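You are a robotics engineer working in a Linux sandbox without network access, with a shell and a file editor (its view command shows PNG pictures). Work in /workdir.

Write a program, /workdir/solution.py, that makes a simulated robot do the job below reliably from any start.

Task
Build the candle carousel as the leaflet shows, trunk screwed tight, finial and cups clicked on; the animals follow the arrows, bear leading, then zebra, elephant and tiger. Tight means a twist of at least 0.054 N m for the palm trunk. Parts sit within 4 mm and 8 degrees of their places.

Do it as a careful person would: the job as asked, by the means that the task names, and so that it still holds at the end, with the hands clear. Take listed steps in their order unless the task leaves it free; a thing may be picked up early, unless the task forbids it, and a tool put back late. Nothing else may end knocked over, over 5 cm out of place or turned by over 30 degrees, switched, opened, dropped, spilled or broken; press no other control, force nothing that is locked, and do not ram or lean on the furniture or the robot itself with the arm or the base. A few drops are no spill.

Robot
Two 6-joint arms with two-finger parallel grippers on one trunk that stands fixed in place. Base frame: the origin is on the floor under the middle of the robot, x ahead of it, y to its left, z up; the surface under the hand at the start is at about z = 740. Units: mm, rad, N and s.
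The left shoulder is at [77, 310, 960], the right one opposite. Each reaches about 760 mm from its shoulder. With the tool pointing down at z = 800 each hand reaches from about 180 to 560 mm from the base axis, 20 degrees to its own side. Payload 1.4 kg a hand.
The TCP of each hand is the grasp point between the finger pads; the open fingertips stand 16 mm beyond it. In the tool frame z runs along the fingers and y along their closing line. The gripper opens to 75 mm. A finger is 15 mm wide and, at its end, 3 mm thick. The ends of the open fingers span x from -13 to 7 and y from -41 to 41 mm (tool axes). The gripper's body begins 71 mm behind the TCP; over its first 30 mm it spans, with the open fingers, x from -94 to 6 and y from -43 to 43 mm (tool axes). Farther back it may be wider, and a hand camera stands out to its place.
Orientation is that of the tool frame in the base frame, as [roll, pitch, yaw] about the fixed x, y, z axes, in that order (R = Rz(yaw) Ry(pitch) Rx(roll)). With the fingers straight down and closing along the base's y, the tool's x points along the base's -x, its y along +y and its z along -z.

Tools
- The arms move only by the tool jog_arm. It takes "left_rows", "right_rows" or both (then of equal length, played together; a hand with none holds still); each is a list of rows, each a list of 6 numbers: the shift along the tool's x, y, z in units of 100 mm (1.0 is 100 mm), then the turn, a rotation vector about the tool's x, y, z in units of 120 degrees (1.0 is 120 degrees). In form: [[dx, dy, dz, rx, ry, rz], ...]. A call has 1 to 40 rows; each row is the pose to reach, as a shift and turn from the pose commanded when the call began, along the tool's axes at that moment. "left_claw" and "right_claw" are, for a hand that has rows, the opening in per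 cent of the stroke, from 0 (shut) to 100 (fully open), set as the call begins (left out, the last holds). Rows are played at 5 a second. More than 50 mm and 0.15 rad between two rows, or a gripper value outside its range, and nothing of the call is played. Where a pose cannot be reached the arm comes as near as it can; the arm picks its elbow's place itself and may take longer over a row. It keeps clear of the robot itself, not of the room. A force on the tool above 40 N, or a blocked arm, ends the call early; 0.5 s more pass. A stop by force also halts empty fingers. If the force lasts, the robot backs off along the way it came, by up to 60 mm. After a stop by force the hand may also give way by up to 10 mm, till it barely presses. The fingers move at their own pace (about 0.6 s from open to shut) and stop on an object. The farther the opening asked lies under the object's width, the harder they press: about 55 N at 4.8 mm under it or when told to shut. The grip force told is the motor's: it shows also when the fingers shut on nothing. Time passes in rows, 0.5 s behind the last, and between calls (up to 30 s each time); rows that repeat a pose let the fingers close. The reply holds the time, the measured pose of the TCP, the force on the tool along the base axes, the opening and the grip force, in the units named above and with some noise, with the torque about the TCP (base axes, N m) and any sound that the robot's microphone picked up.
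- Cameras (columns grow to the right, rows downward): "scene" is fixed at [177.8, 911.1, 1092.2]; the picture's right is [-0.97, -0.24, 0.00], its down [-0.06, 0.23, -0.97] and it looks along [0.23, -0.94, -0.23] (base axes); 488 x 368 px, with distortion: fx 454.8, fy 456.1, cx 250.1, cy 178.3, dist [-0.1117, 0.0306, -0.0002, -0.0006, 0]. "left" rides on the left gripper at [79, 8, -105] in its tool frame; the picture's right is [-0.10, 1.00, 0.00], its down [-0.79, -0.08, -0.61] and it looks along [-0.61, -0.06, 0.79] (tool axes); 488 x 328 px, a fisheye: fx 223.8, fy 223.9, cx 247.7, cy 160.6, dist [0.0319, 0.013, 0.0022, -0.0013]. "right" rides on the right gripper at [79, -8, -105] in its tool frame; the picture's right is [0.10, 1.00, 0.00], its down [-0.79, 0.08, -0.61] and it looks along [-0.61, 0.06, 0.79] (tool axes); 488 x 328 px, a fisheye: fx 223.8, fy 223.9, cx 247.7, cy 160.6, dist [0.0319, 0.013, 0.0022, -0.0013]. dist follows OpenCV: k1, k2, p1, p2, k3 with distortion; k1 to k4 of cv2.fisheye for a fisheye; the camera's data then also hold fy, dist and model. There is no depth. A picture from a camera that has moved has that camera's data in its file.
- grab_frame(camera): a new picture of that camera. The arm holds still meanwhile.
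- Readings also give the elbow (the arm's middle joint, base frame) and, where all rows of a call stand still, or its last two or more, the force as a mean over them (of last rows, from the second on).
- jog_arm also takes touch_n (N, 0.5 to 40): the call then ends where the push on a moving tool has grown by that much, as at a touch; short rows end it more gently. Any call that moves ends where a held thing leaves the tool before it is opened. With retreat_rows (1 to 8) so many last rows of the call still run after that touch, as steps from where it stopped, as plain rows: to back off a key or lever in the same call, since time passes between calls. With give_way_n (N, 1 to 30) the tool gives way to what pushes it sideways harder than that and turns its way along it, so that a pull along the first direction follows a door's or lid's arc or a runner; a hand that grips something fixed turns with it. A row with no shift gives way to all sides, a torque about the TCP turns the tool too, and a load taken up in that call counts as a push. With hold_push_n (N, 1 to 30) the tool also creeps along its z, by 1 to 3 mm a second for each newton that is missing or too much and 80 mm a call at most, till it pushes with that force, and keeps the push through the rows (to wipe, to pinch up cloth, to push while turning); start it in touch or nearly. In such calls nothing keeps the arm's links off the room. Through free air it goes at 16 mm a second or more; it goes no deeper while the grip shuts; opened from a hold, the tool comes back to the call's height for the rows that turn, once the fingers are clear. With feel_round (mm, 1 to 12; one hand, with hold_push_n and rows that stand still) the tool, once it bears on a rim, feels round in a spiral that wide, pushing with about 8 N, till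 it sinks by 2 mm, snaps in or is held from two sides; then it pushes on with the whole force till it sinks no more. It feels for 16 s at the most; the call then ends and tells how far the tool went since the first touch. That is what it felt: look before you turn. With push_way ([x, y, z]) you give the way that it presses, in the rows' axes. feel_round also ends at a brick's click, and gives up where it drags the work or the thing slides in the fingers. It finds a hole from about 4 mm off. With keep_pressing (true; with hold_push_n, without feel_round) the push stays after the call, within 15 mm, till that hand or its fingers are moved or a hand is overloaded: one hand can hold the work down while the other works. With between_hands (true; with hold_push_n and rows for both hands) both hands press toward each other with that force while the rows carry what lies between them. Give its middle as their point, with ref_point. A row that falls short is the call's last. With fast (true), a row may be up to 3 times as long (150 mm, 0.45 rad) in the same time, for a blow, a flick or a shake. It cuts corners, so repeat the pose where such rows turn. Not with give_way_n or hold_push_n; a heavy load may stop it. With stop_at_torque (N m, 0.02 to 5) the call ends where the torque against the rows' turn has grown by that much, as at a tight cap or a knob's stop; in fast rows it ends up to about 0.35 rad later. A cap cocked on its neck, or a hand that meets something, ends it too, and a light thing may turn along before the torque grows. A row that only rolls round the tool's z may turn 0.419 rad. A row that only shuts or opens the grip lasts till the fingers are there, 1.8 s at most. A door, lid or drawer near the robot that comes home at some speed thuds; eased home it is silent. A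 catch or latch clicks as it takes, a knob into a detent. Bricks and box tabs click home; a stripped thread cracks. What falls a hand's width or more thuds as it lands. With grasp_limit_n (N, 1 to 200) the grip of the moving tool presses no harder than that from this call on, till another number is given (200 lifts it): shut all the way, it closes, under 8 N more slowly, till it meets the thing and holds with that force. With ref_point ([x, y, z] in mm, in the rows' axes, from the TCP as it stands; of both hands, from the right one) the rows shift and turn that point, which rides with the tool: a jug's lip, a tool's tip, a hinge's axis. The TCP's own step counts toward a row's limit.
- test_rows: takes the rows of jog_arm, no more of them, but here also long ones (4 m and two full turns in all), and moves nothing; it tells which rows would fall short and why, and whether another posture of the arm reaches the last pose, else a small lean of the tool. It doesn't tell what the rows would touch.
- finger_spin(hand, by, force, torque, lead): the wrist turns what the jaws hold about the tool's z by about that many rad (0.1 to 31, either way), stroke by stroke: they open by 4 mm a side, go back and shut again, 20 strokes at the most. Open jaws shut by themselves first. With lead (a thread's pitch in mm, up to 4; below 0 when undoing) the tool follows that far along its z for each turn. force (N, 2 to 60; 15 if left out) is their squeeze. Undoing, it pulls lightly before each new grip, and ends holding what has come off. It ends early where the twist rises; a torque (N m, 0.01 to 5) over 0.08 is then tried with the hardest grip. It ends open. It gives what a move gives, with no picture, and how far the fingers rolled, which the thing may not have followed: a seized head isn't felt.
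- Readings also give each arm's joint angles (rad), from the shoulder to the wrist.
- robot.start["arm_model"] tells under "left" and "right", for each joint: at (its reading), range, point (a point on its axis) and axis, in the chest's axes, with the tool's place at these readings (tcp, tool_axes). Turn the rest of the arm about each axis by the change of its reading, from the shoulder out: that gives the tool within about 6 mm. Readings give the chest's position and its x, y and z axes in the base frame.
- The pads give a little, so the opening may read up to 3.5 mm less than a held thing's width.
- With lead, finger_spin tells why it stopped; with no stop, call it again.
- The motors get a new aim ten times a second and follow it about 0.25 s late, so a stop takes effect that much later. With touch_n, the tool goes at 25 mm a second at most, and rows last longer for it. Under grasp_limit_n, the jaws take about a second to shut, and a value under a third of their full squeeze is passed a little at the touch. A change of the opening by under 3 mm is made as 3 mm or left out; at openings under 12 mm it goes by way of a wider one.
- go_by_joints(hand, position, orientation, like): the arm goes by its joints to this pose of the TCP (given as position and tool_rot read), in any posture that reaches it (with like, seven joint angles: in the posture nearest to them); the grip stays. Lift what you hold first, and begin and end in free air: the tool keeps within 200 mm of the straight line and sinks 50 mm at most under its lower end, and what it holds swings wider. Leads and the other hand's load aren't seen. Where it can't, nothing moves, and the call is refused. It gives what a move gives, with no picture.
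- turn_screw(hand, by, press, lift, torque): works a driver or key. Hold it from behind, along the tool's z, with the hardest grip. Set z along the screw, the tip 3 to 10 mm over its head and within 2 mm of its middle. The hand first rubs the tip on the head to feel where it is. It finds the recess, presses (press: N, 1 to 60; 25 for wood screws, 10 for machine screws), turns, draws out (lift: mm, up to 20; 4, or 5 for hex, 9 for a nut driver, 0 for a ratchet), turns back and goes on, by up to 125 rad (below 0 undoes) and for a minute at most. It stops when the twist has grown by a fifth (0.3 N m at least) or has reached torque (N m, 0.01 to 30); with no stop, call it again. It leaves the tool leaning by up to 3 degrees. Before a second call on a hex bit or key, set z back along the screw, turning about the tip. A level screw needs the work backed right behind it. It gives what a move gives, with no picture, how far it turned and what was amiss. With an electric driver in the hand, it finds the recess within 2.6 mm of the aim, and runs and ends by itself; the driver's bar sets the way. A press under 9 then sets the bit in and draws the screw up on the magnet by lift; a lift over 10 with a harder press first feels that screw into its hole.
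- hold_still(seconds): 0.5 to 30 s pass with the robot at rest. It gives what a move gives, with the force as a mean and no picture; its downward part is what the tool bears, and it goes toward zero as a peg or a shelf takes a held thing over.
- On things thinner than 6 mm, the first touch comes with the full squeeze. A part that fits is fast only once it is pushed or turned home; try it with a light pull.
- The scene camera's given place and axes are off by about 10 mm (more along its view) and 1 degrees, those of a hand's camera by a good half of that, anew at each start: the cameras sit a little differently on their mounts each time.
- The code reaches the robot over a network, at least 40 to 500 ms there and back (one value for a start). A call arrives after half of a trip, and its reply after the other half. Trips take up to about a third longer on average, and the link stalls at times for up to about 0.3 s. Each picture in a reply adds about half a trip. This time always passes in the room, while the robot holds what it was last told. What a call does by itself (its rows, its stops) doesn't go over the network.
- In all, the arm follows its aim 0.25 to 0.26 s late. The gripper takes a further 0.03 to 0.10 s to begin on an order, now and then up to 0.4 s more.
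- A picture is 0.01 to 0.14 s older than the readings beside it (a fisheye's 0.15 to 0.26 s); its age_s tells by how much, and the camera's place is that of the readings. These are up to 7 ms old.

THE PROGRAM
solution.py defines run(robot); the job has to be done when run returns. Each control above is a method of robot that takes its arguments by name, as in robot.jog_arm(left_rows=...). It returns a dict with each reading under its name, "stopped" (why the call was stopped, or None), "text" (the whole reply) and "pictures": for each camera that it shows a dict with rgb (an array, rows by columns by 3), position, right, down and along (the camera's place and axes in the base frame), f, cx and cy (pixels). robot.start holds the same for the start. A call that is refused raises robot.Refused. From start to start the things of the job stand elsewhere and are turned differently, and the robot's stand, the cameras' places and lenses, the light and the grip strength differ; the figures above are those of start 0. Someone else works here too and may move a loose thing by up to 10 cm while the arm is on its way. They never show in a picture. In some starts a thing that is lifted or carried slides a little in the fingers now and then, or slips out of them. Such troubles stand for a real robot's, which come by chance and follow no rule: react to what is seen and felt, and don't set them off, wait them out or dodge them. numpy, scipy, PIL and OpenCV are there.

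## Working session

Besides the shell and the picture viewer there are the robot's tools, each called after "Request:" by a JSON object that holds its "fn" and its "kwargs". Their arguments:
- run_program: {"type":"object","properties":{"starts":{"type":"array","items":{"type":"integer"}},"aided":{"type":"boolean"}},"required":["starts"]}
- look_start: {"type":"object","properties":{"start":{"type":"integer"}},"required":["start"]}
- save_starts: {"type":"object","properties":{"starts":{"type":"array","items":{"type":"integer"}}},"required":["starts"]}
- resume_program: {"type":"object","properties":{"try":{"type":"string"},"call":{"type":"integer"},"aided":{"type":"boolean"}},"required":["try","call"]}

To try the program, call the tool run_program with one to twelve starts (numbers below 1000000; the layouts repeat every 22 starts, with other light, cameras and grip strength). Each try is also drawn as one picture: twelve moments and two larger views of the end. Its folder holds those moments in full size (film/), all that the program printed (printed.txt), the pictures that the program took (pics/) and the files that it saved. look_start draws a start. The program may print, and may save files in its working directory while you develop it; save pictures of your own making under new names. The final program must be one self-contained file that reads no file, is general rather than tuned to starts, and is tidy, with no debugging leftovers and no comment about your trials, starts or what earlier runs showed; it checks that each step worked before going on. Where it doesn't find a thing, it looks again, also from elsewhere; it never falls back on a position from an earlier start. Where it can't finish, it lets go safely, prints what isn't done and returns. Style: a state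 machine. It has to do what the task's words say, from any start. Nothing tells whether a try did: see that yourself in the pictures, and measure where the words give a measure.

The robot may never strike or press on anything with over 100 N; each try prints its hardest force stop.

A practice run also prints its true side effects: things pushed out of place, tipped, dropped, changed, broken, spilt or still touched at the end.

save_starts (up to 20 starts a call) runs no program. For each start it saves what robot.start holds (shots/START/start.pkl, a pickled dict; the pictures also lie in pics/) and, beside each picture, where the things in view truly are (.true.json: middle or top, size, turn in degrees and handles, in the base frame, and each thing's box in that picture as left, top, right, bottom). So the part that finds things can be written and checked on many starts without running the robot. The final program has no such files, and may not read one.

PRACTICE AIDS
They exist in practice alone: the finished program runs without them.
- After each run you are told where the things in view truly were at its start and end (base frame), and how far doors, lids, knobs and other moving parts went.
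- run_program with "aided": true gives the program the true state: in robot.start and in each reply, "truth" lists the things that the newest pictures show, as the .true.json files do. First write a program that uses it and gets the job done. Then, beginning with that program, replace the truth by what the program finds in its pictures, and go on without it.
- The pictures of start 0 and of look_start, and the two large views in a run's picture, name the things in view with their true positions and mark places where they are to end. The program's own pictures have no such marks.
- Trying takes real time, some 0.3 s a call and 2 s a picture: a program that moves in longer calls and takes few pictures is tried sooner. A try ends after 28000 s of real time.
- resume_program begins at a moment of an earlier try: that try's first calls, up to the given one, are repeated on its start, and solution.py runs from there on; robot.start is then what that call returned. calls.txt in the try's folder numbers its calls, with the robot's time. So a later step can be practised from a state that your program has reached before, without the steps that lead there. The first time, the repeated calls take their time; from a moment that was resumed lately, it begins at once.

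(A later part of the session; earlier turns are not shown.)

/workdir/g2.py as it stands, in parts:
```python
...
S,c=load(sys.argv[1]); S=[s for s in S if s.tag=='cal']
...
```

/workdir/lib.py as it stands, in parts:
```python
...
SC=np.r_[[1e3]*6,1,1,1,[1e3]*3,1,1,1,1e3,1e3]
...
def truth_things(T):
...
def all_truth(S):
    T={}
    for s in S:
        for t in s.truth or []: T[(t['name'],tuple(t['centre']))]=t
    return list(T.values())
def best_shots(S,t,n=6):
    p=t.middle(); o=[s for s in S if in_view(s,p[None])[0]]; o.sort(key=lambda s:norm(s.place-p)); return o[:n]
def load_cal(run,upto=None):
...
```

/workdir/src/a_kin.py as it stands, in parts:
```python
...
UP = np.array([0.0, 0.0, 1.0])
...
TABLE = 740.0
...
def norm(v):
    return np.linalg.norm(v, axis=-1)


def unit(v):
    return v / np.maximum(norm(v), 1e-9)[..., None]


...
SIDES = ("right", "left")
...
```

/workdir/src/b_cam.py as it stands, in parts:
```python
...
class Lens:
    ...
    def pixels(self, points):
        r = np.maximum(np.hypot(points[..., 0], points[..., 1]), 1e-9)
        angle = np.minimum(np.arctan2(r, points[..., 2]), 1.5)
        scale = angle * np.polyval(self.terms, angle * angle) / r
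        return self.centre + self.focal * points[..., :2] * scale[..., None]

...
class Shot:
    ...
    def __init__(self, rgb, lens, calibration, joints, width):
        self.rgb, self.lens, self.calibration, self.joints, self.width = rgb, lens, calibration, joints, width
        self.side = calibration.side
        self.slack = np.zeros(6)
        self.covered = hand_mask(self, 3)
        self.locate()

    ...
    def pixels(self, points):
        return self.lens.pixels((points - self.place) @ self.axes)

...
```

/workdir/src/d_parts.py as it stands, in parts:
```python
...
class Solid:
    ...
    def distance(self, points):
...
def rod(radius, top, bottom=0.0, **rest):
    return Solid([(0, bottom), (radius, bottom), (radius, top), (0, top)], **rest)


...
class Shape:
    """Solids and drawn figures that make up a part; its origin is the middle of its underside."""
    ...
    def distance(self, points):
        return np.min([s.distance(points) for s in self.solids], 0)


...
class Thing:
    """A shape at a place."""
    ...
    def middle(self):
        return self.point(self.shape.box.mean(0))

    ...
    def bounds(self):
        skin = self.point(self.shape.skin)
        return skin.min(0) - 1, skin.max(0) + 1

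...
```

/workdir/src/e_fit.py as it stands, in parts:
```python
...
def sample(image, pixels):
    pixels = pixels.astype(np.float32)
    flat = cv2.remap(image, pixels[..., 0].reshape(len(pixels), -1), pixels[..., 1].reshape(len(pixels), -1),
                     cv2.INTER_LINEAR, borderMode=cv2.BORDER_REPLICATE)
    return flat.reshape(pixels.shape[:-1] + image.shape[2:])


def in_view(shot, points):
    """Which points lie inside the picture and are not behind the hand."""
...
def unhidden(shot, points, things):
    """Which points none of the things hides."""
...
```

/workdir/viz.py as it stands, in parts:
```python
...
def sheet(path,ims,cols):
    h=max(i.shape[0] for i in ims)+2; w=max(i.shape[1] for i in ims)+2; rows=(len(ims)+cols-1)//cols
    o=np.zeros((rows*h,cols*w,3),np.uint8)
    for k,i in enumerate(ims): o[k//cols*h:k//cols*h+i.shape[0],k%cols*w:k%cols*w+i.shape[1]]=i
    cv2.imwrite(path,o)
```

```bash
cd /workdir && cat viz.py g2.py && cat > h1.py <<'E'
import sys,time
from lib import *
runs=[f'040_start{n}' for n in range(44,55)]+[f'041_start{n}' for n in range(55,66)]
for r in runs[int(sys.argv[1])::2]:
    t=time.time(); S,c=load_cal(r); print(r,len(S),'%.1f'%(time.time()-t),c['right'].values*SC,flush=True)
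E
(python3 h1.py 0 > h1a.txt 2>&1 &) ; python3 h1.py 1 > h1b.txt 2>&1; sleep 5; cat h1a.txt h1b.txt
```

```text
import numpy as np, cv2
def plane_view(rgb,pix,origin,ex,ey,xr,yr,sc=8,grid=10,gamma=0.7):
    xs=np.arange(xr[0],xr[1],1/sc); ys=np.arange(yr[1],yr[0],-1/sc)
    P=np.asarray(origin,float)+xs[None,:,None]*np.asarray(ex,float)+ys[:,None,None]*np.asarray(ey,float)
    uv=pix(P).astype(np.float32)
    im=cv2.remap(np.ascontiguousarray(rgb[:,:,::-1]),uv[...,0],uv[...,1],cv2.INTER_CUBIC)
    im=(255*(im/255.)**gamma).astype(np.uint8)
    if grid:
        for x in np.arange(np.ceil(xr[0]/grid)*grid,xr[1],grid):
            u=int(round((x-xr[0])*sc)); im[::4,u]=(255,255,0); cv2.putText(im,'%g'%x,(u+2,im.shape[0]-4),0,0.4,(0,255,255))
        for y in np.arange(np.ceil(yr[0]/grid+1e-6)*grid,yr[1],grid):
            v=int(round((yr[1]-y)*sc)); im[v,::4]=(255,255,0); cv2.putText(im,'%g'%y,(2,v-2),0,0.4,(0,255,255))
    return im
def sheet(path,ims,cols):
    h=max(i.shape[0] for i in ims)+2; w=max(i.shape[1] for i in ims)+2; rows=(len(ims)+cols-1)//cols
    o=np.zeros((rows*h,cols*w,3),np.uint8)
    for k,i in enumerate(ims): o[k//cols*h:k//cols*h+i.shape[0],k%cols*w:k%cols*w+i.shape[1]]=i
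    cv2.imwrite(path,o)
from lib import *
S,c=load(sys.argv[1]); S=[s for s in S if s.tag=='cal']
xs=np.arange(900,120,-1.); ys=np.arange(620,-620,-1.); P=np.stack(np.broadcast_arrays(xs[:,None],ys[None],750.),-1)
best=np.zeros(P.shape[:2]); im=np.zeros(P.shape,np.uint8)
for s in S:
    v=s.place-P; q=unit(v)[...,2]**4/norm(v)*in_view(s,P); m=q>best; best[m]=q[m]; im[m]=sample(s.rgb,s.pixels(P))[m]
im=np.ascontiguousarray(im[...,::-1])
for x in range(200,900,100): im[900-x,::6]=(255,255,0); cv2.putText(im,str(x),(2,900-x),0,.5,(0,255,255))
for y in range(-600,601,100): im[::6,620-y]=(255,255,0); cv2.putText(im,str(y),(620-y,775),0,.5,(0,255,255))
cv2.imwrite('v/a.png',im)
040_start44 28 6.5 [  4.1   11.11  -2.37  59.32 -23.28 -19.81  -5.08   1.85  -0.35 -10.54  -1.69   1.69  -0.06  -0.26   0.15   0.77  -4.83]
040_start46 28 5.7 [ -4.82   8.01  -5.9   25.31  19.1  -65.08  -8.92   0.95   8.49   3.07  -4.64   6.67   0.13   0.1   -0.15  -0.33  -8.65]
040_start48 28 5.5 [  1.64  13.39   0.75 -24.1  -14.29   6.12  -1.35  -8.85   4.28  16.36  -3.12   2.85  -0.67   0.56   0.71   0.37  -7.32]
040_start50 28 4.6 [  2.89  -3.91  -7.17   0.72 -15.21   4.66   0.98   5.64  -5.26   1.1   -0.27  -2.65  -0.55  -1.45  -0.04   0.85  -2.52]
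040_start52 28 6.5 [-7.25  4.96 -8.99 40.23 40.11 19.53  4.11  4.14 -9.88  4.75 -4.66 -1.78  0.93 -0.66 -0.96 -3.02 -9.45]
040_start54 28 5.4 [  2.19   3.09  -4.76  45.43   2.37 -21.98   6.82  -0.07  -3.66  -0.89  -8.27   2.38  -0.23  -0.14   0.11  -0.8   -9.58]
041_start56 28 8.0 [ -0.52   2.93 -12.36  -8.89  -2.95 -74.19   3.21  -2.15   7.88   5.98   7.23   8.23  -0.06   0.17   0.57  -0.29   0.52]
041_start58 28 6.1 [  5.66  11.05  -2.87 -50.18 -14.8    4.58  -1.03   0.35  -8.04   0.86  -9.79  -0.08  -0.26   0.25  -0.47  -0.82  -7.58]
041_start60 28 6.9 [  1.08  -0.58  -3.99 -58.45 -22.8   -8.84   3.     1.68  -6.43   2.48  -1.26   0.31  -0.36  -0.8    0.55  -0.12  -1.89]
041_start62 28 5.3 [  3.11   7.07 -10.08  -8.43 -18.3   -2.05  11.53   5.87  -8.69  16.42  -4.97  -1.91  -0.16  -1.45   0.09   0.77  -6.7 ]
041_start64 28 5.4 [  3.06   3.48  -3.53 -76.27   3.52  34.51  -7.28   0.52  13.16   0.06   1.4   -3.99  -0.54  -0.29  -0.53  -4.21  -1.52]
040_start45 28 6.3 [  8.74  16.09 -14.25 -39.79 -19.13  22.61   0.2    3.33  -4.15  11.13  -5.09  -2.69   0.25  -2.06   0.41   3.44  -9.06]
040_start47 28 5.7 [ -1.55  12.47  -1.78  94.37  12.54 -66.74  -3.87   3.82   0.85 -10.56   0.27   5.91   0.14   0.22  -0.99  -3.77  -3.3 ]
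040_start49 28 5.6 [  4.78   2.76  -0.06 -54.8  -22.98 -36.72   1.83  -3.36  -7.32  -1.95   9.5    4.98  -0.56  -0.66  -0.35   1.24  -3.9 ]
040_start51 28 5.8 [ -2.75  10.21 -10.65  33.67  11.77 -27.27   0.42   7.63   5.1    7.37  10.48   1.04  -0.27   0.59   0.23   0.01  -9.56]
040_start53 28 7.0 [  6.18  10.98  -2.41  32.64 -15.61   6.83  -3.15   3.73   3.38  -3.92  -6.64  -1.47   0.85  -1.22  -0.09   5.24  -9.97]
041_start55 28 4.8 [  0.08  -3.49   0.84  67.27  -7.53  12.   -10.37   2.69   5.75   5.08   5.01  -2.08  -0.15   0.13  -0.54  -2.53  -3.65]
041_start57 28 7.7 [  3.31  10.34  -0.58   5.64 -20.35  26.42  -3.55   4.47  -1.17  -1.05 -13.2   -3.65  -0.06   0.17  -0.36  -0.62  -9.36]
041_start59 28 6.3 [  3.39   7.49  -8.52   1.78 -15.62  -3.12   1.63  -2.44  -1.84   2.97 -10.78   1.11   0.32  -0.44  -0.34   0.69  -4.89]
041_start61 28 7.1 [  5.69   8.1   -4.68  -2.28 -43.4   -8.79  -2.22  -4.33   2.81   3.21  13.39   3.15  -1.1   -0.2    0.3    1.81  -8.37]
041_start63 28 4.8 [-10.21   3.18  -6.83 -12.91  42.83 -61.93   2.91   1.    -7.68   3.85   4.95   6.28  -0.48   1.24  -0.12  -4.32  -0.38]
041_start65 28 5.7 [ -4.05   8.16  -4.23  63.47   0.13 -44.27   2.86   4.57 -11.39  -7.39   0.85   3.68  -0.32   1.05   0.59  -0.8   -3.34]
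```

```bash
cd /workdir && cat >> lib.py <<'E'
RUNS=[f'040_start{n}' for n in range(44,55)]+[f'041_start{n}' for n in range(55,66)]
def mosaic(S,z=750.,step=1.):
    xs=np.arange(900,120,-step); ys=np.arange(620,-620,-step); P=np.stack(np.broadcast_arrays(xs[:,None],ys[None],z),-1)
    best=np.zeros(P.shape[:2]); im=np.zeros(P.shape,np.uint8)
    for s in S:
        v=s.place-P; q=unit(v)[...,2]**4/norm(v)*in_view(s,P); m=q>best; best[m]=q[m]; im[m]=sample(s.rgb,s.pixels(P))[m]
    im=np.ascontiguousarray(im[...,::-1])
    for x in range(200,900,100): im[int((900-x)/step),::6]=(255,255,0); cv2.putText(im,str(x),(2,int((900-x)/step)),0,.4,(0,255,255))
    for y in range(-600,601,100): im[::6,int((620-y)/step)]=(255,255,0); cv2.putText(im,str(y),(int((620-y)/step),im.shape[0]-4),0,.4,(0,255,255))
    return im
E
cat > h2.py <<'E'
from lib import *
ims=[]
for k in map(int,sys.argv[1:]):
    S,c=load_cal(RUNS[k]); im=mosaic(S,750.,1.5); cv2.putText(im,'L%d'%k,(5,20),0,.7,(255,255,255),2); ims.append(im)
sheet('v/a.png',ims,2)
E
python3 h2.py 0 6 11 13 17 20
```

```text
(no output)
```

View /workdir/v/a.png

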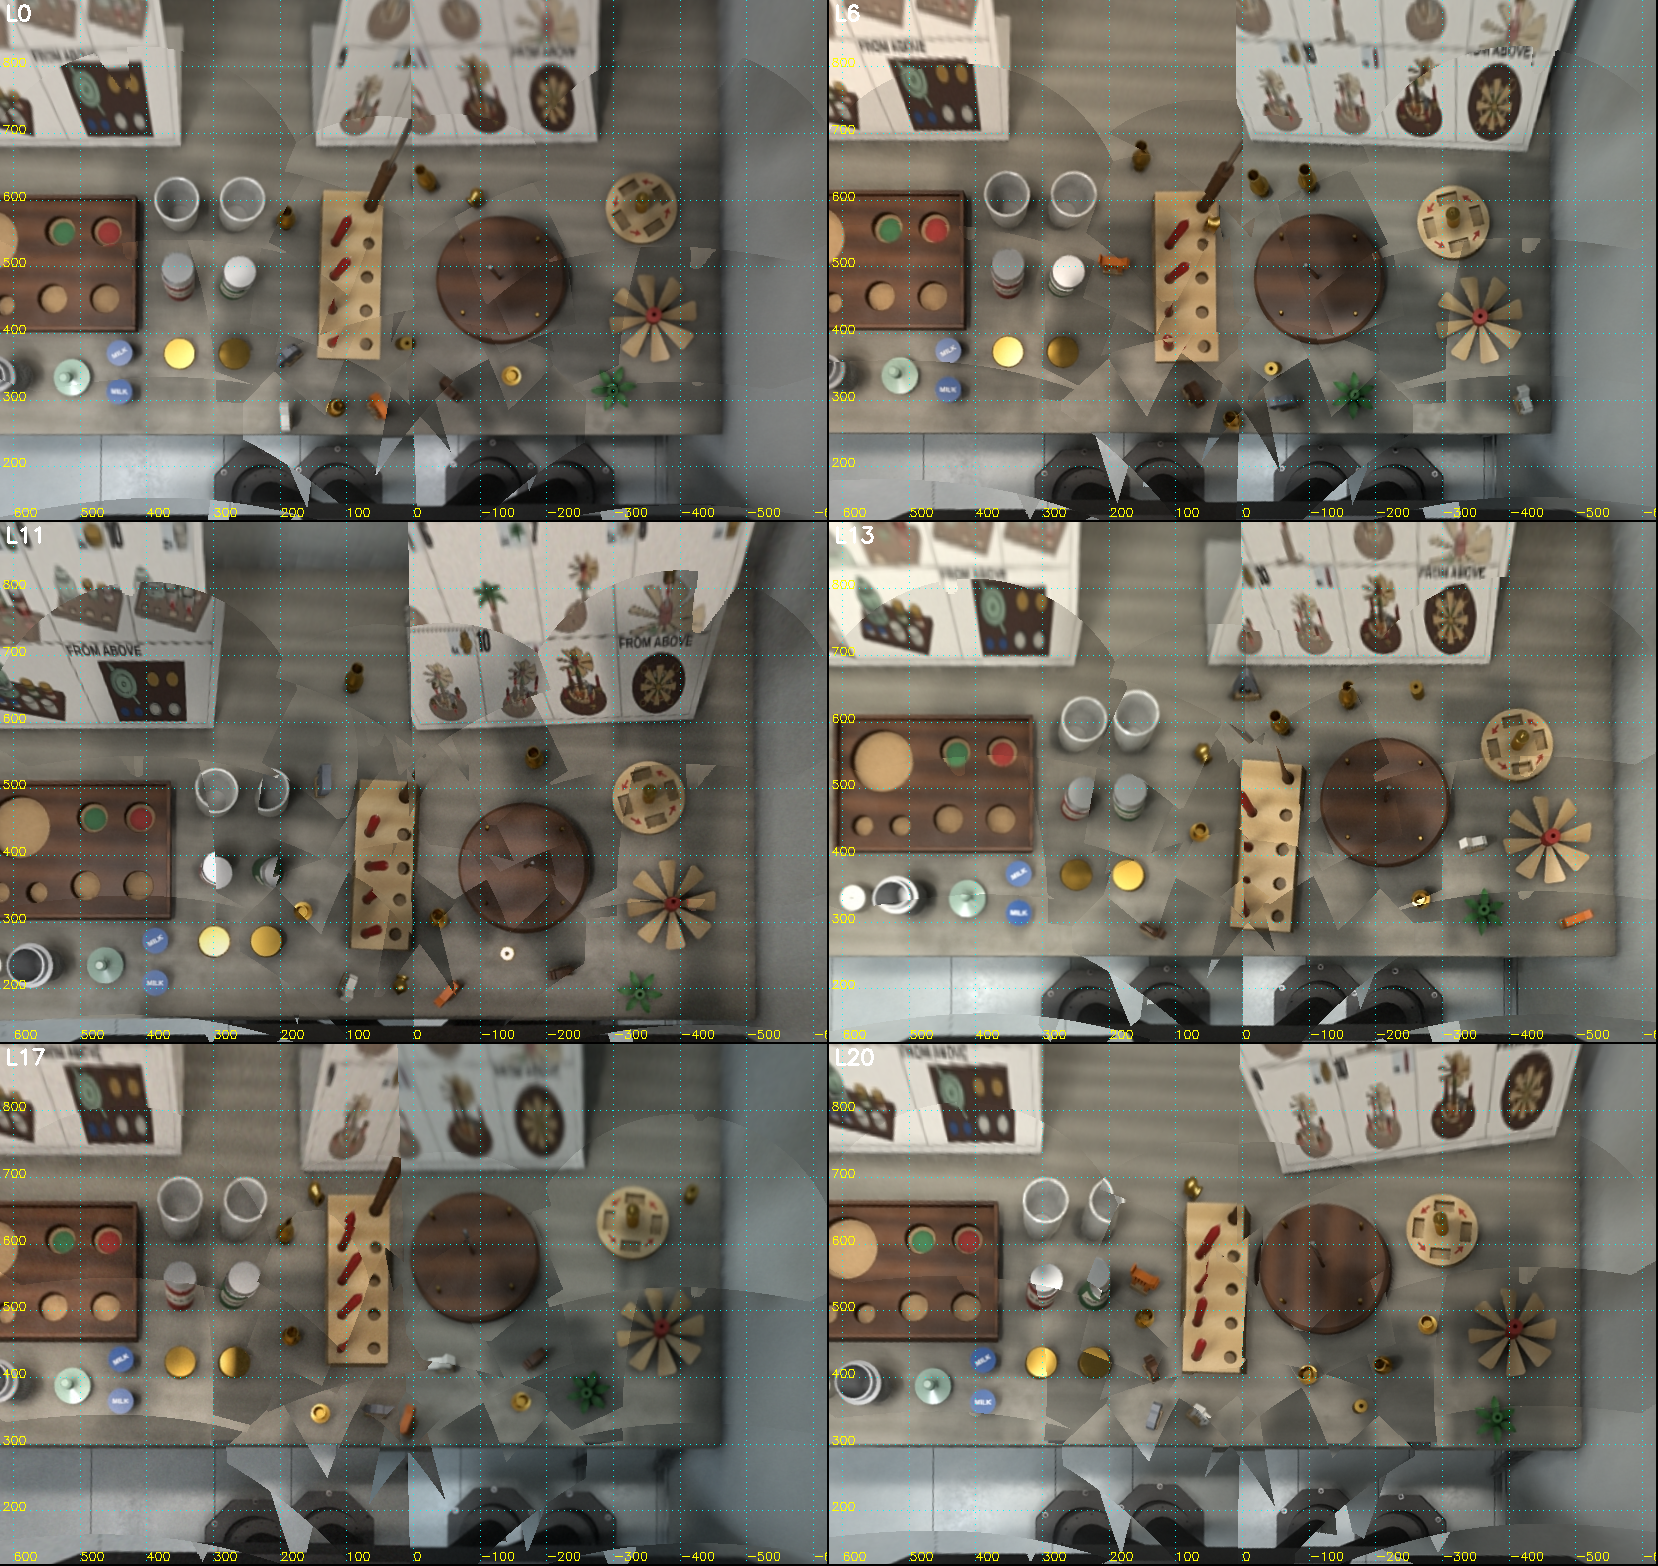

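```bash
cd /workdir && cat > h3.py <<'E'
from lib import *
rng=np.random.default_rng(0)
D={}
for k,r in enumerate(RUNS):
    S,c=load_cal(r); T=[t for t in truth_things(all_truth(S))]
    tabs=[]
    for s in S:
        g=np.stack(np.meshgrid(np.arange(310,640,6.),np.arange(-440,220,6.),[740.]),-1).reshape(-1,3); g=g[in_view(s,g)&(unit(s.place-g)[:,2]>0.45)]
        L=np.log(sample(s.rgb,s.pixels(g)).astype(float)+8)
        # mode-ish: iterate median on chroma
        ch=L-L.mean(1,keepdims=True); m=np.median(ch,0)
        for w in (0.15,0.08,0.05): keep=norm(ch-m)<w; m=np.median(ch[keep],0)
        tab=np.median(L[keep],0); tabs.append(np.r_[tab.mean(),m,keep.mean()]); s.tab=tab
    tabs=np.array(tabs)
    print(k,'R',tabs[:14].mean(0),tabs[:14].std(0),'L',tabs[14:].mean(0),tabs[14:].std(0))
E
python3 h3.py
```

```text
0 R [ 4.67  0.07  0.01 -0.08  0.52] [0.05 0.   0.   0.   0.03] L [ 4.69  0.07  0.02 -0.09  0.55] [0.04 0.   0.   0.   0.04]
1 R [ 4.62  0.11  0.02 -0.13  0.46] [0.19 0.08 0.02 0.08 0.13] L [ 4.54  0.11  0.02 -0.14  0.47] [0.21 0.09 0.02 0.08 0.12]
2 R [ 4.72  0.07  0.02 -0.1   0.48] [0.09 0.05 0.01 0.06 0.12] L [ 4.55  0.07  0.02 -0.09  0.49] [0.19 0.07 0.01 0.06 0.12]
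3 R [ 4.69  0.11  0.02 -0.13  0.47] [0.23 0.07 0.02 0.06 0.16] L [ 4.54  0.14  0.02 -0.16  0.47] [0.24 0.09 0.02 0.08 0.16]
4 R [ 4.56  0.13  0.02 -0.15  0.42] [0.22 0.08 0.02 0.07 0.11] L [ 4.48  0.12  0.02 -0.14  0.41] [0.25 0.09 0.02 0.08 0.11]
5 R [ 4.66  0.16  0.02 -0.18  0.45] [0.21 0.08 0.02 0.08 0.12] L [ 4.6   0.14  0.02 -0.16  0.45] [0.21 0.08 0.02 0.08 0.13]
6 R [ 4.78  0.06  0.03 -0.09  0.49] [0.08 0.04 0.01 0.05 0.07] L [ 4.69  0.11  0.02 -0.13  0.52] [0.04 0.   0.   0.   0.04]
7 R [ 4.58  0.11  0.02 -0.14  0.49] [0.09 0.04 0.01 0.05 0.06] L [ 4.58  0.11  0.02 -0.13  0.51] [0.13 0.05 0.01 0.04 0.11]
8 R [ 4.71  0.08  0.01 -0.09  0.56] [0.03 0.   0.   0.   0.08] L [ 4.5   0.06  0.02 -0.08  0.57] [0.14 0.05 0.01 0.04 0.16]
9 R [ 4.7   0.11  0.02 -0.13  0.46] [0.23 0.07 0.02 0.06 0.16] L [ 4.58  0.11  0.03 -0.13  0.48] [0.14 0.07 0.01 0.07 0.16]
10 R [ 4.88  0.05  0.01 -0.06  0.58] [0.05 0.   0.   0.   0.09] L [ 4.7   0.05  0.02 -0.08  0.6 ] [0.05 0.   0.   0.   0.1 ]
11 R [ 4.72  0.08  0.02 -0.09  0.65] [0.05 0.   0.   0.   0.12] L [ 4.54  0.07  0.02 -0.09  0.64] [0.15 0.05 0.01 0.04 0.19]
12 R [ 4.89  0.07  0.02 -0.09  0.6 ] [0.05 0.   0.   0.   0.1 ] L [ 4.59  0.04  0.03 -0.06  0.56] [0.05 0.   0.   0.   0.08]
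13 R [ 4.79  0.08  0.03 -0.1   0.64] [0.05 0.   0.   0.   0.14] L [ 4.77  0.08  0.03 -0.12  0.61] [0.09 0.04 0.01 0.04 0.19]
14 R [ 4.7   0.09  0.02 -0.11  0.6 ] [0.04 0.   0.   0.   0.15] L [ 4.7   0.12  0.02 -0.14  0.56] [0.13 0.05 0.01 0.04 0.13]
15 R [ 4.72  0.08  0.02 -0.1   0.6 ] [0.03 0.   0.   0.   0.11] L [ 4.66  0.09  0.03 -0.11  0.6 ] [0.06 0.   0.   0.   0.12]
16 R [ 4.36  0.14  0.02 -0.16  0.45] [0.21 0.08 0.02 0.08 0.12] L [ 4.46  0.13  0.02 -0.15  0.47] [0.24 0.09 0.02 0.08 0.15]
17 R [ 4.59  0.07  0.03 -0.09  0.49] [0.17 0.08 0.02 0.08 0.15] L [ 4.5   0.16  0.01 -0.17  0.46] [0.27 0.09 0.02 0.08 0.19]
18 R [ 4.66  0.08  0.02 -0.1   0.55] [0.04 0.   0.   0.   0.03] L [ 4.58  0.06  0.02 -0.08  0.58] [0.05 0.   0.   0.   0.07]
19 R [ 4.64  0.17  0.02 -0.19  0.45] [0.22 0.07 0.02 0.07 0.15] L [ 4.55  0.16  0.02 -0.18  0.46] [0.23 0.09 0.02 0.08 0.14]
20 R [ 4.67  0.11  0.02 -0.12  0.46] [0.17 0.07 0.02 0.06 0.12] L [ 4.66  0.14  0.01 -0.15  0.45] [0.26 0.09 0.02 0.08 0.16]
21 R [ 4.67  0.08  0.03 -0.1   0.46] [0.21 0.07 0.02 0.06 0.16] L [ 4.52  0.12  0.02 -0.14  0.45] [0.19 0.08 0.02 0.07 0.18]
```

```bash
cd /workdir && cat > h4.py <<'E'
from lib import *
S,c=load_cal(RUNS[int(sys.argv[1])])
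ims=[cv2.resize(s.rgb[:,:,::-1],None,fx=0.68,fy=0.68,interpolation=cv2.INTER_AREA) for s in S]
for i,im in enumerate(ims): cv2.putText(im,str(i),(5,20),0,.6,(0,255,255),2)
sheet('v/a.png',ims,5)
E
python3 h4.py 17
```

```text
(no output)
```

View /workdir/v/a.png

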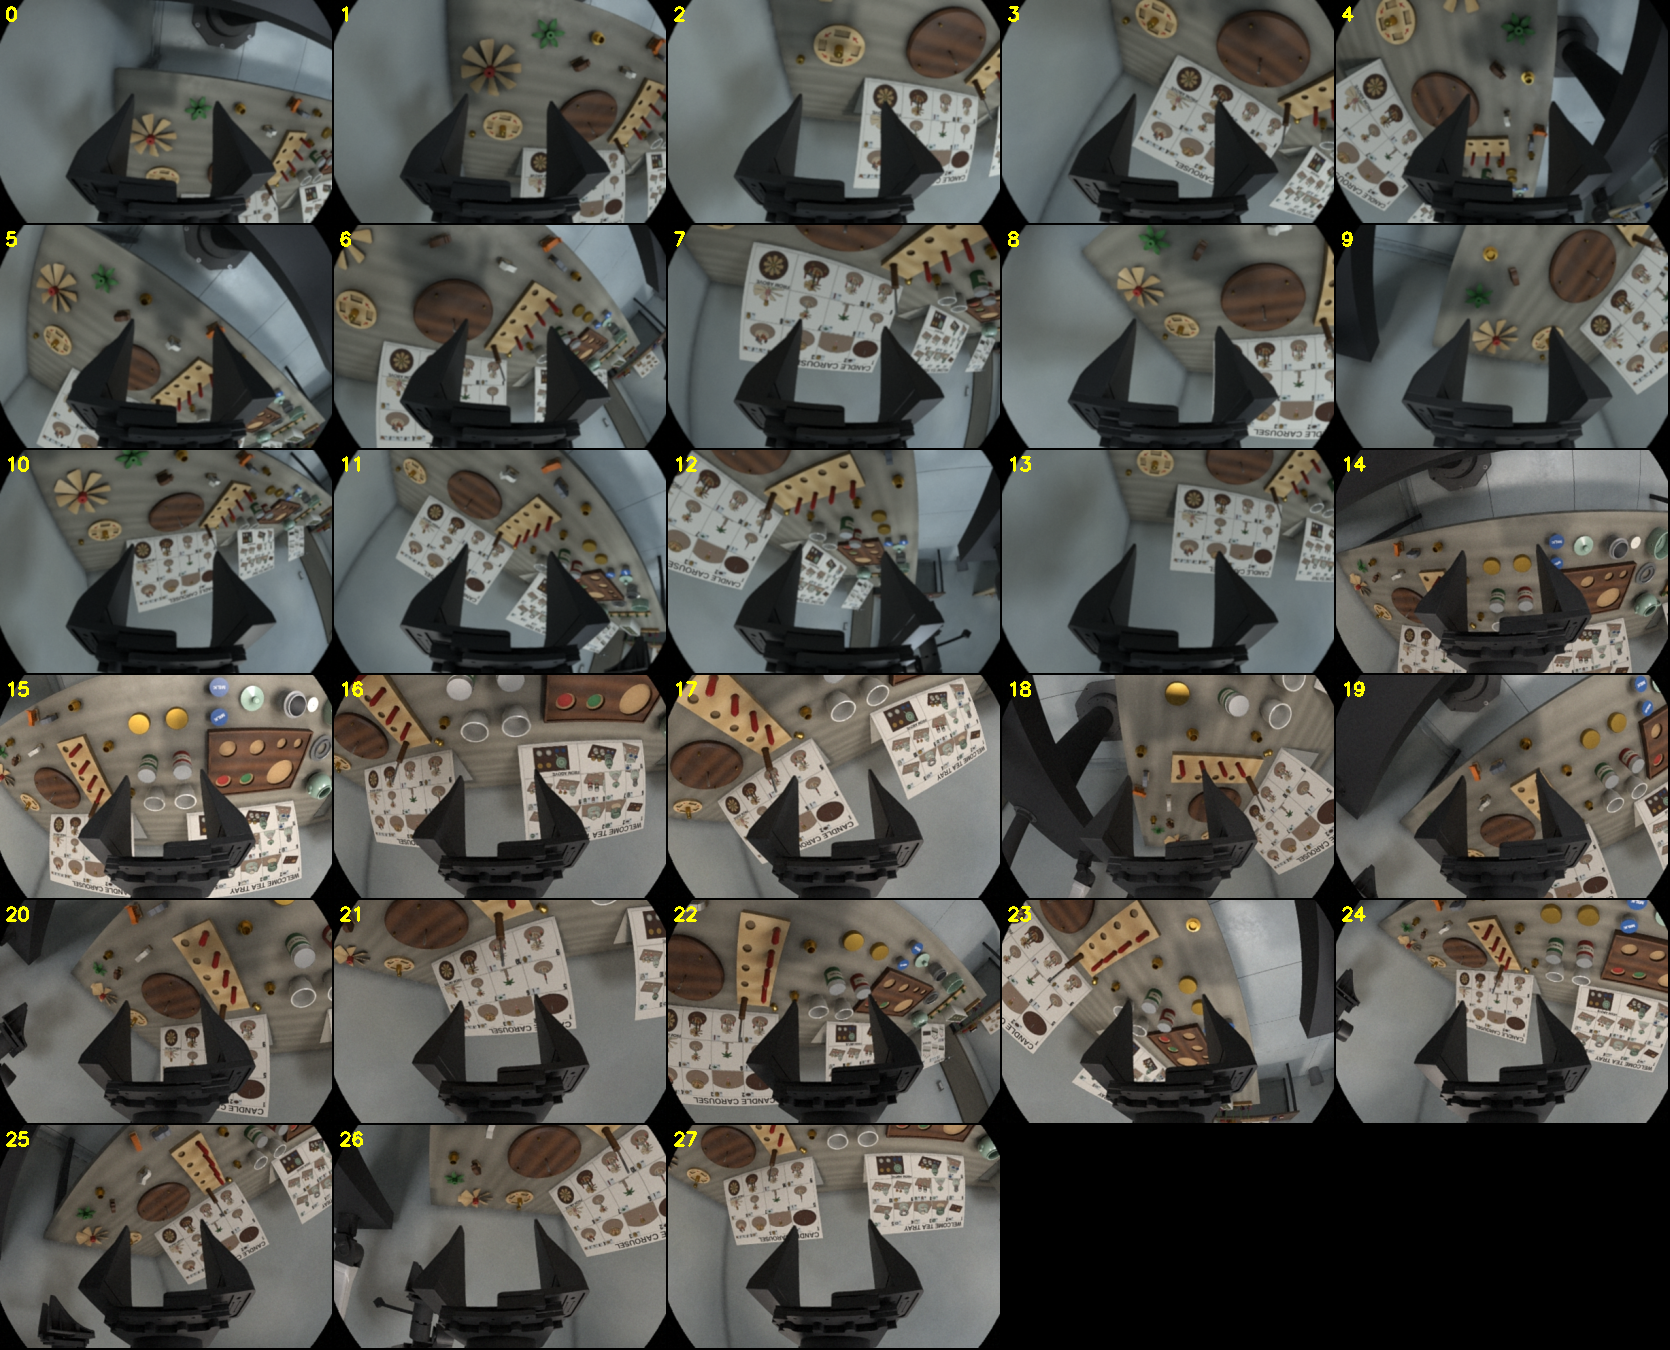

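```bash
cd /workdir && cat >> lib.py <<'E'
HUES=np.array([[1/3,1/3,1/3],[1,-1,0],[0,1,-1]])
def set_ref(S):
    g0=np.stack(np.meshgrid(np.arange(300,640,8.),np.arange(-440,220,8.),[740.]),-1).reshape(-1,3)
    for side in SIDES:
        A=[]
        for s in S:
            if s.side==side and s.tag=='cal':
                g=g0[in_view(s,g0)&(unit(s.place-g0)[:,2]>0.45)]; A.append(np.log(sample(s.rgb,s.pixels(g)).astype(float)+8)@HUES.T)
        A=np.vstack(A); m=np.array([0,0.05,0.1]); keep=np.ones(len(A),bool)
        for w in (0.25,0.15,0.08,0.05): keep=norm((A-m)[:,1:])<w; m=np.median(A[keep],0)
        for s in S:
            if s.side==side: s.ref=m
    return [S[0].ref,S[-1].ref]
def tone(s): return (np.log(s.rgb.astype(np.float32)+8)@HUES.T-s.ref).astype(np.float32)
E
cat > h5.py <<'E'
from lib import *
rng=np.random.default_rng(0)
D={}
for k,r in enumerate(RUNS):
    S,c=load_cal(r); T=[t for t in truth_things(all_truth(S))]; print(k,set_ref(S))
    for s in S: s.tone=tone(s)
    for t in T:
        if t.name=='finial': t=Thing('finial',t.middle(),shape=Shape(rod(5,4,-4,plain=True)))
        for s in best_shots(S,t,6):
            lo,hi=t.bounds(); P=rng.uniform(lo,hi,(3000,3)); P=P[t.distance(P,5)<-2.0]
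            if t.name=='fan': P=P[np.abs(P[:,2]-747)<2]
            if t.name=='crown': P=P[norm((P-t.position)[:,:2])<14]
            P=P[in_view(s,P)][:300]
            if len(P): P=P[unhidden(s,P,[o for o in T if o is not t and o.name!=t.name and o.name!='fan'])]
            if len(P): D.setdefault(t.name,[]).append(sample(s.tone,s.pixels(P)))
    g0=np.stack(np.meshgrid(np.arange(305,680,8.),np.arange(-455,220,8.),[740.]),-1).reshape(-1,3)
    g0=g0[np.min([t.distance(g0,30) for t in T],0)>6]
    for s in S:
        g=g0[in_view(s,g0)&(unit(s.place-g0)[:,2]>0.55)]; g=g[rng.random(len(g))<0.2]
        g=g[unhidden(s,g+UP,T)]
        if len(g): D.setdefault('table',[]).append(sample(s.tone,s.pixels(g)))
        g=rng.uniform([350,-640,740],[700,-590,740],(60,3)); g=g[in_view(s,g)]
        if len(g) and s.side=='right': D.setdefault('wall',[]).append(sample(s.tone,s.pixels(g)))
D={k:np.vstack(v) for k,v in D.items()}; pickle.dump(D,open('colours.pkl','wb'))
ims=[]
for n,A in D.items():
    o=[]
    for (i,j,ri,rj) in ((2,1,(-0.5,2.1),(-0.8,1.8)),(2,0,(-0.5,2.1),(-1.8,0.8))):
        H=np.histogram2d(A[:,j],A[:,i],200,[rj,ri])[0][::-1]; H=(255*(H/H.max())**0.35).astype(np.uint8); H=cv2.cvtColor(H,8)
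        for v in np.arange(-2,2.1,.5):
            u=int((v-ri[0])/2.6*200); w=int((rj[1]-v)/2.6*200)
            if 0<=u<200: H[::4,u]=(0,0,255) if v==0 else (120,120,0)
            if 0<=w<200: H[w,::4]=(0,0,255) if v==0 else (120,120,0)
        o.append(H)
    im=np.hstack(o); cv2.putText(im,n,(100,16),0,.6,(0,255,255)); ims.append(im); print(n,len(A),np.median(A,0),np.percentile(A,10,0),np.percentile(A,90,0))
sheet('v/a.png',ims,4)
E
python3 h5.py
```

```text
0 [array([4.67, 0.05, 0.09]), array([4.68, 0.05, 0.11])]
1 [array([4.63, 0.04, 0.11]), array([4.58, 0.04, 0.11])]
2 [array([4.7 , 0.03, 0.09]), array([4.62, 0.02, 0.1 ])]
3 [array([4.75, 0.05, 0.12]), array([4.64, 0.05, 0.14])]
4 [array([4.63, 0.06, 0.13]), array([4.59, 0.05, 0.11])]
5 [array([4.67, 0.08, 0.15]), array([4.62, 0.07, 0.13])]
6 [array([4.76, 0.03, 0.1 ]), array([4.69, 0.08, 0.14])]
7 [array([4.56, 0.08, 0.14]), array([4.61, 0.07, 0.13])]
8 [array([4.7 , 0.06, 0.11]), array([4.54, 0.02, 0.09])]
9 [array([4.77, 0.05, 0.12]), array([4.61, 0.04, 0.12])]
10 [array([4.87, 0.04, 0.08]), array([4.69, 0.03, 0.1 ])]
11 [array([4.72, 0.06, 0.11]), array([4.57, 0.04, 0.1 ])]
12 [array([4.88, 0.05, 0.11]), array([4.6 , 0.01, 0.09])]
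13 [array([4.79, 0.05, 0.13]), array([4.75, 0.05, 0.13])]
14 [array([4.7 , 0.07, 0.14]), array([4.73, 0.09, 0.15])]
15 [array([4.72, 0.06, 0.13]), array([4.66, 0.06, 0.14])]
16 [array([4.38, 0.07, 0.13]), array([4.55, 0.05, 0.12])]
17 [array([ 4.62, -0.01,  0.07]), array([4.6 , 0.07, 0.12])]
18 [array([4.66, 0.06, 0.13]), array([4.58, 0.04, 0.1 ])]
19 [array([4.66, 0.1 , 0.17]), array([4.63, 0.08, 0.15])]
20 [array([4.7 , 0.05, 0.11]), array([4.77, 0.05, 0.12])]
21 [array([4.71, 0.01, 0.1 ]), array([4.6 , 0.05, 0.12])]
base 38904 [-0.48  0.22  0.1 ] [-0.79  0.15  0.03] [-0.27  0.27  0.16]
collar 39137 [-0.37  0.15  0.57] [-0.95  0.08  0.31] [0.18 0.21 0.85]
turntable 37801 [0.06 0.13 0.23] [-0.56  0.09  0.17] [0.31 0.26 0.69]
tiger 29504 [-0.32  0.52  0.6 ] [-0.87  0.24  0.25] [0.03 0.58 0.84]
elephant 38048 [-0.14 -0.06 -0.14] [-0.72 -0.09 -0.17] [ 0.19 -0.01 -0.05]
zebra 25282 [ 0.24 -0.02 -0.05] [-0.43 -0.05 -0.07] [0.61 0.06 0.09]
bear 38398 [-0.7   0.23  0.14] [-1.25  0.15  0.05] [-0.31  0.29  0.23]
crown 9499 [-0.82 -0.53  0.42] [-1.3  -0.7   0.29] [-0.37 -0.39  0.6 ]
fan 35159 [-0.1   0.1   0.16] [-0.66  0.01  0.01] [0.24 0.19 0.24]
candle 138575 [-0.85  0.97  0.14] [-1.07  0.65  0.03] [-0.61  1.13  0.28]
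trunk 34990 [-0.95  0.29  0.32] [-1.18  0.23  0.2 ] [-0.66  0.33  0.39]
finial 26079 [0.01 0.12 0.49] [-0.5   0.06  0.3 ] [0.53 0.19 0.76]
cup 5700 [-0.75  0.27  0.92] [-1.04  0.2   0.64] [-0.31  0.34  1.15]
rack 34236 [0.25 0.12 0.21] [-0.1   0.1   0.17] [0.38 0.15 0.25]
table 118019 [ 0. -0.  0.] [-0.23 -0.02 -0.02] [0.15 0.02 0.02]
wall 5487 [ 0.1  -0.05 -0.06] [-0.06 -0.07 -0.08] [ 0.22 -0.04 -0.04]
```

View /workdir/v/a.png

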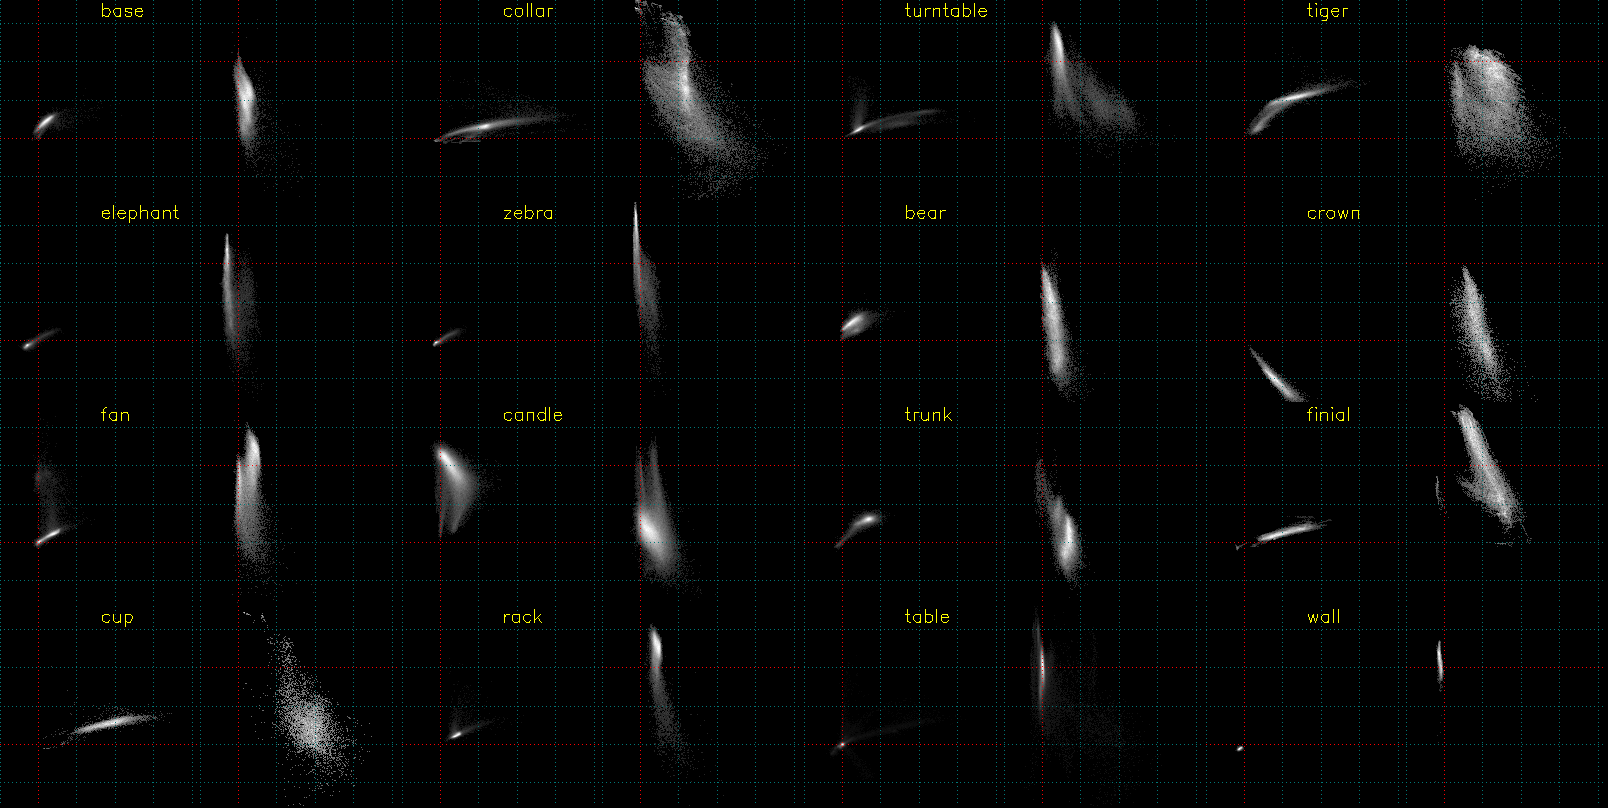

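```bash
cd /workdir && cat > src/e_paint.py <<'E'

# ------------------------------------------------------------------ colours

HUES = np.array([[1 / 3, 1 / 3, 1 / 3], [1, -1.25, 0.25], [0, 1, -1]], np.float32)   # lightness, redness, yellowness

# Ranges of these three, counted from the table's own.
PAINTS = {"table": ((-1.0, 0.35), (-0.03, 0.04), (-0.035, 0.05)),
          "white": ((0.2, 1.5), (-0.07, 0.03), (-0.1, -0.02)),
          "grey": ((-1.2, 0.45), (-0.09, 0.02), (-0.25, -0.09)),
          "pine": ((-0.5, 0.6), (0.03, 0.12), (0.12, 0.3)),
          "brass": ((-1.7, 1.0), (-0.15, 0.11), (0.33, 1.8)),
          "brown": ((-1.7, 0.0), (0.12, 0.3), (-0.02, 0.42)),
          "orange": ((-1.4, 0.5), (0.27, 0.5), (0.3, 1.5)),
          "red": ((-1.5, 0.3), (0.5, 1.5), (-0.1, 0.5)),
          "green": ((-1.7, 0.2), (-1.2, -0.3), (0.15, 1.0))}
PAINT_NUMBER = {paint: k + 1 for k, paint in enumerate(PAINTS)}


def hues(rgb):
    return np.log(rgb.astype(np.float32) + 8) @ HUES.T


def table_hue(shots):
    """The colour of the table in one camera's pictures: the commonest that is nearly grey."""
    points = np.stack(np.meshgrid(np.arange(300, 640, 8.0), np.arange(-440, 220, 8.0), TABLE), -1).reshape(-1, 3)
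    seen = np.vstack([hues(sample(s.rgb, s.pixels(points)))[in_view(s, points) & (unit(s.place - points)[:, 2] > 0.45)]
                      for s in shots])
    hue = np.array([0, 0.025, 0.1])
    for width in (0.2, 0.12, 0.07, 0.05):
        hue = np.median(seen[norm((seen - hue)[:, 1:]) < width], 0)
    return hue


def paint_numbers(shot):
    """For each pixel the number of its paint, or 0."""
    if shot.paints is None:
        colours = hues(cv2.GaussianBlur(shot.rgb.astype(np.float32), (0, 0), 0.8)) - shot.calibration.table_hue.astype(np.float32)
        shot.paints = np.zeros(shot.rgb.shape[:2], np.uint8)
        for paint, ranges in PAINTS.items():
            shot.paints[cv2.inRange(colours, *np.transpose(ranges)) > 0] = PAINT_NUMBER[paint]
    return shot.paints
E
sed -i 's/        self.slack = np.zeros(6)$/        self.slack, self.paints = np.zeros(6), None/' src/b_cam.py
cat >> lib.py <<'E'
def load_all(k):
    S,c=load_cal(RUNS[k])
    for side in SIDES: c[side].table_hue=table_hue([s for s in S if s.side==side])
    return S,c
PAL=np.array([[0,0,0],[110,110,110],[255,255,255],[255,120,60],[160,220,240],[0,220,255],[30,60,130],[0,128,255],[0,0,255],[0,200,0]],np.uint8)
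E
cat > h6.py <<'E'
from lib import *
ims=[]
for k,i in ((17,1),(17,6),(17,15),(16,1),(16,16),(16,19),(6,2),(6,17),(11,0)):
    S,c=load_all(k); s=S[i]; ims+=[s.rgb[:,:,::-1][:260,40:450],PAL[paint_numbers(s)][:260,40:450]]
sheet('v/a.png',ims,4)
E
python3 h6.py
```

```text
(no output)
```

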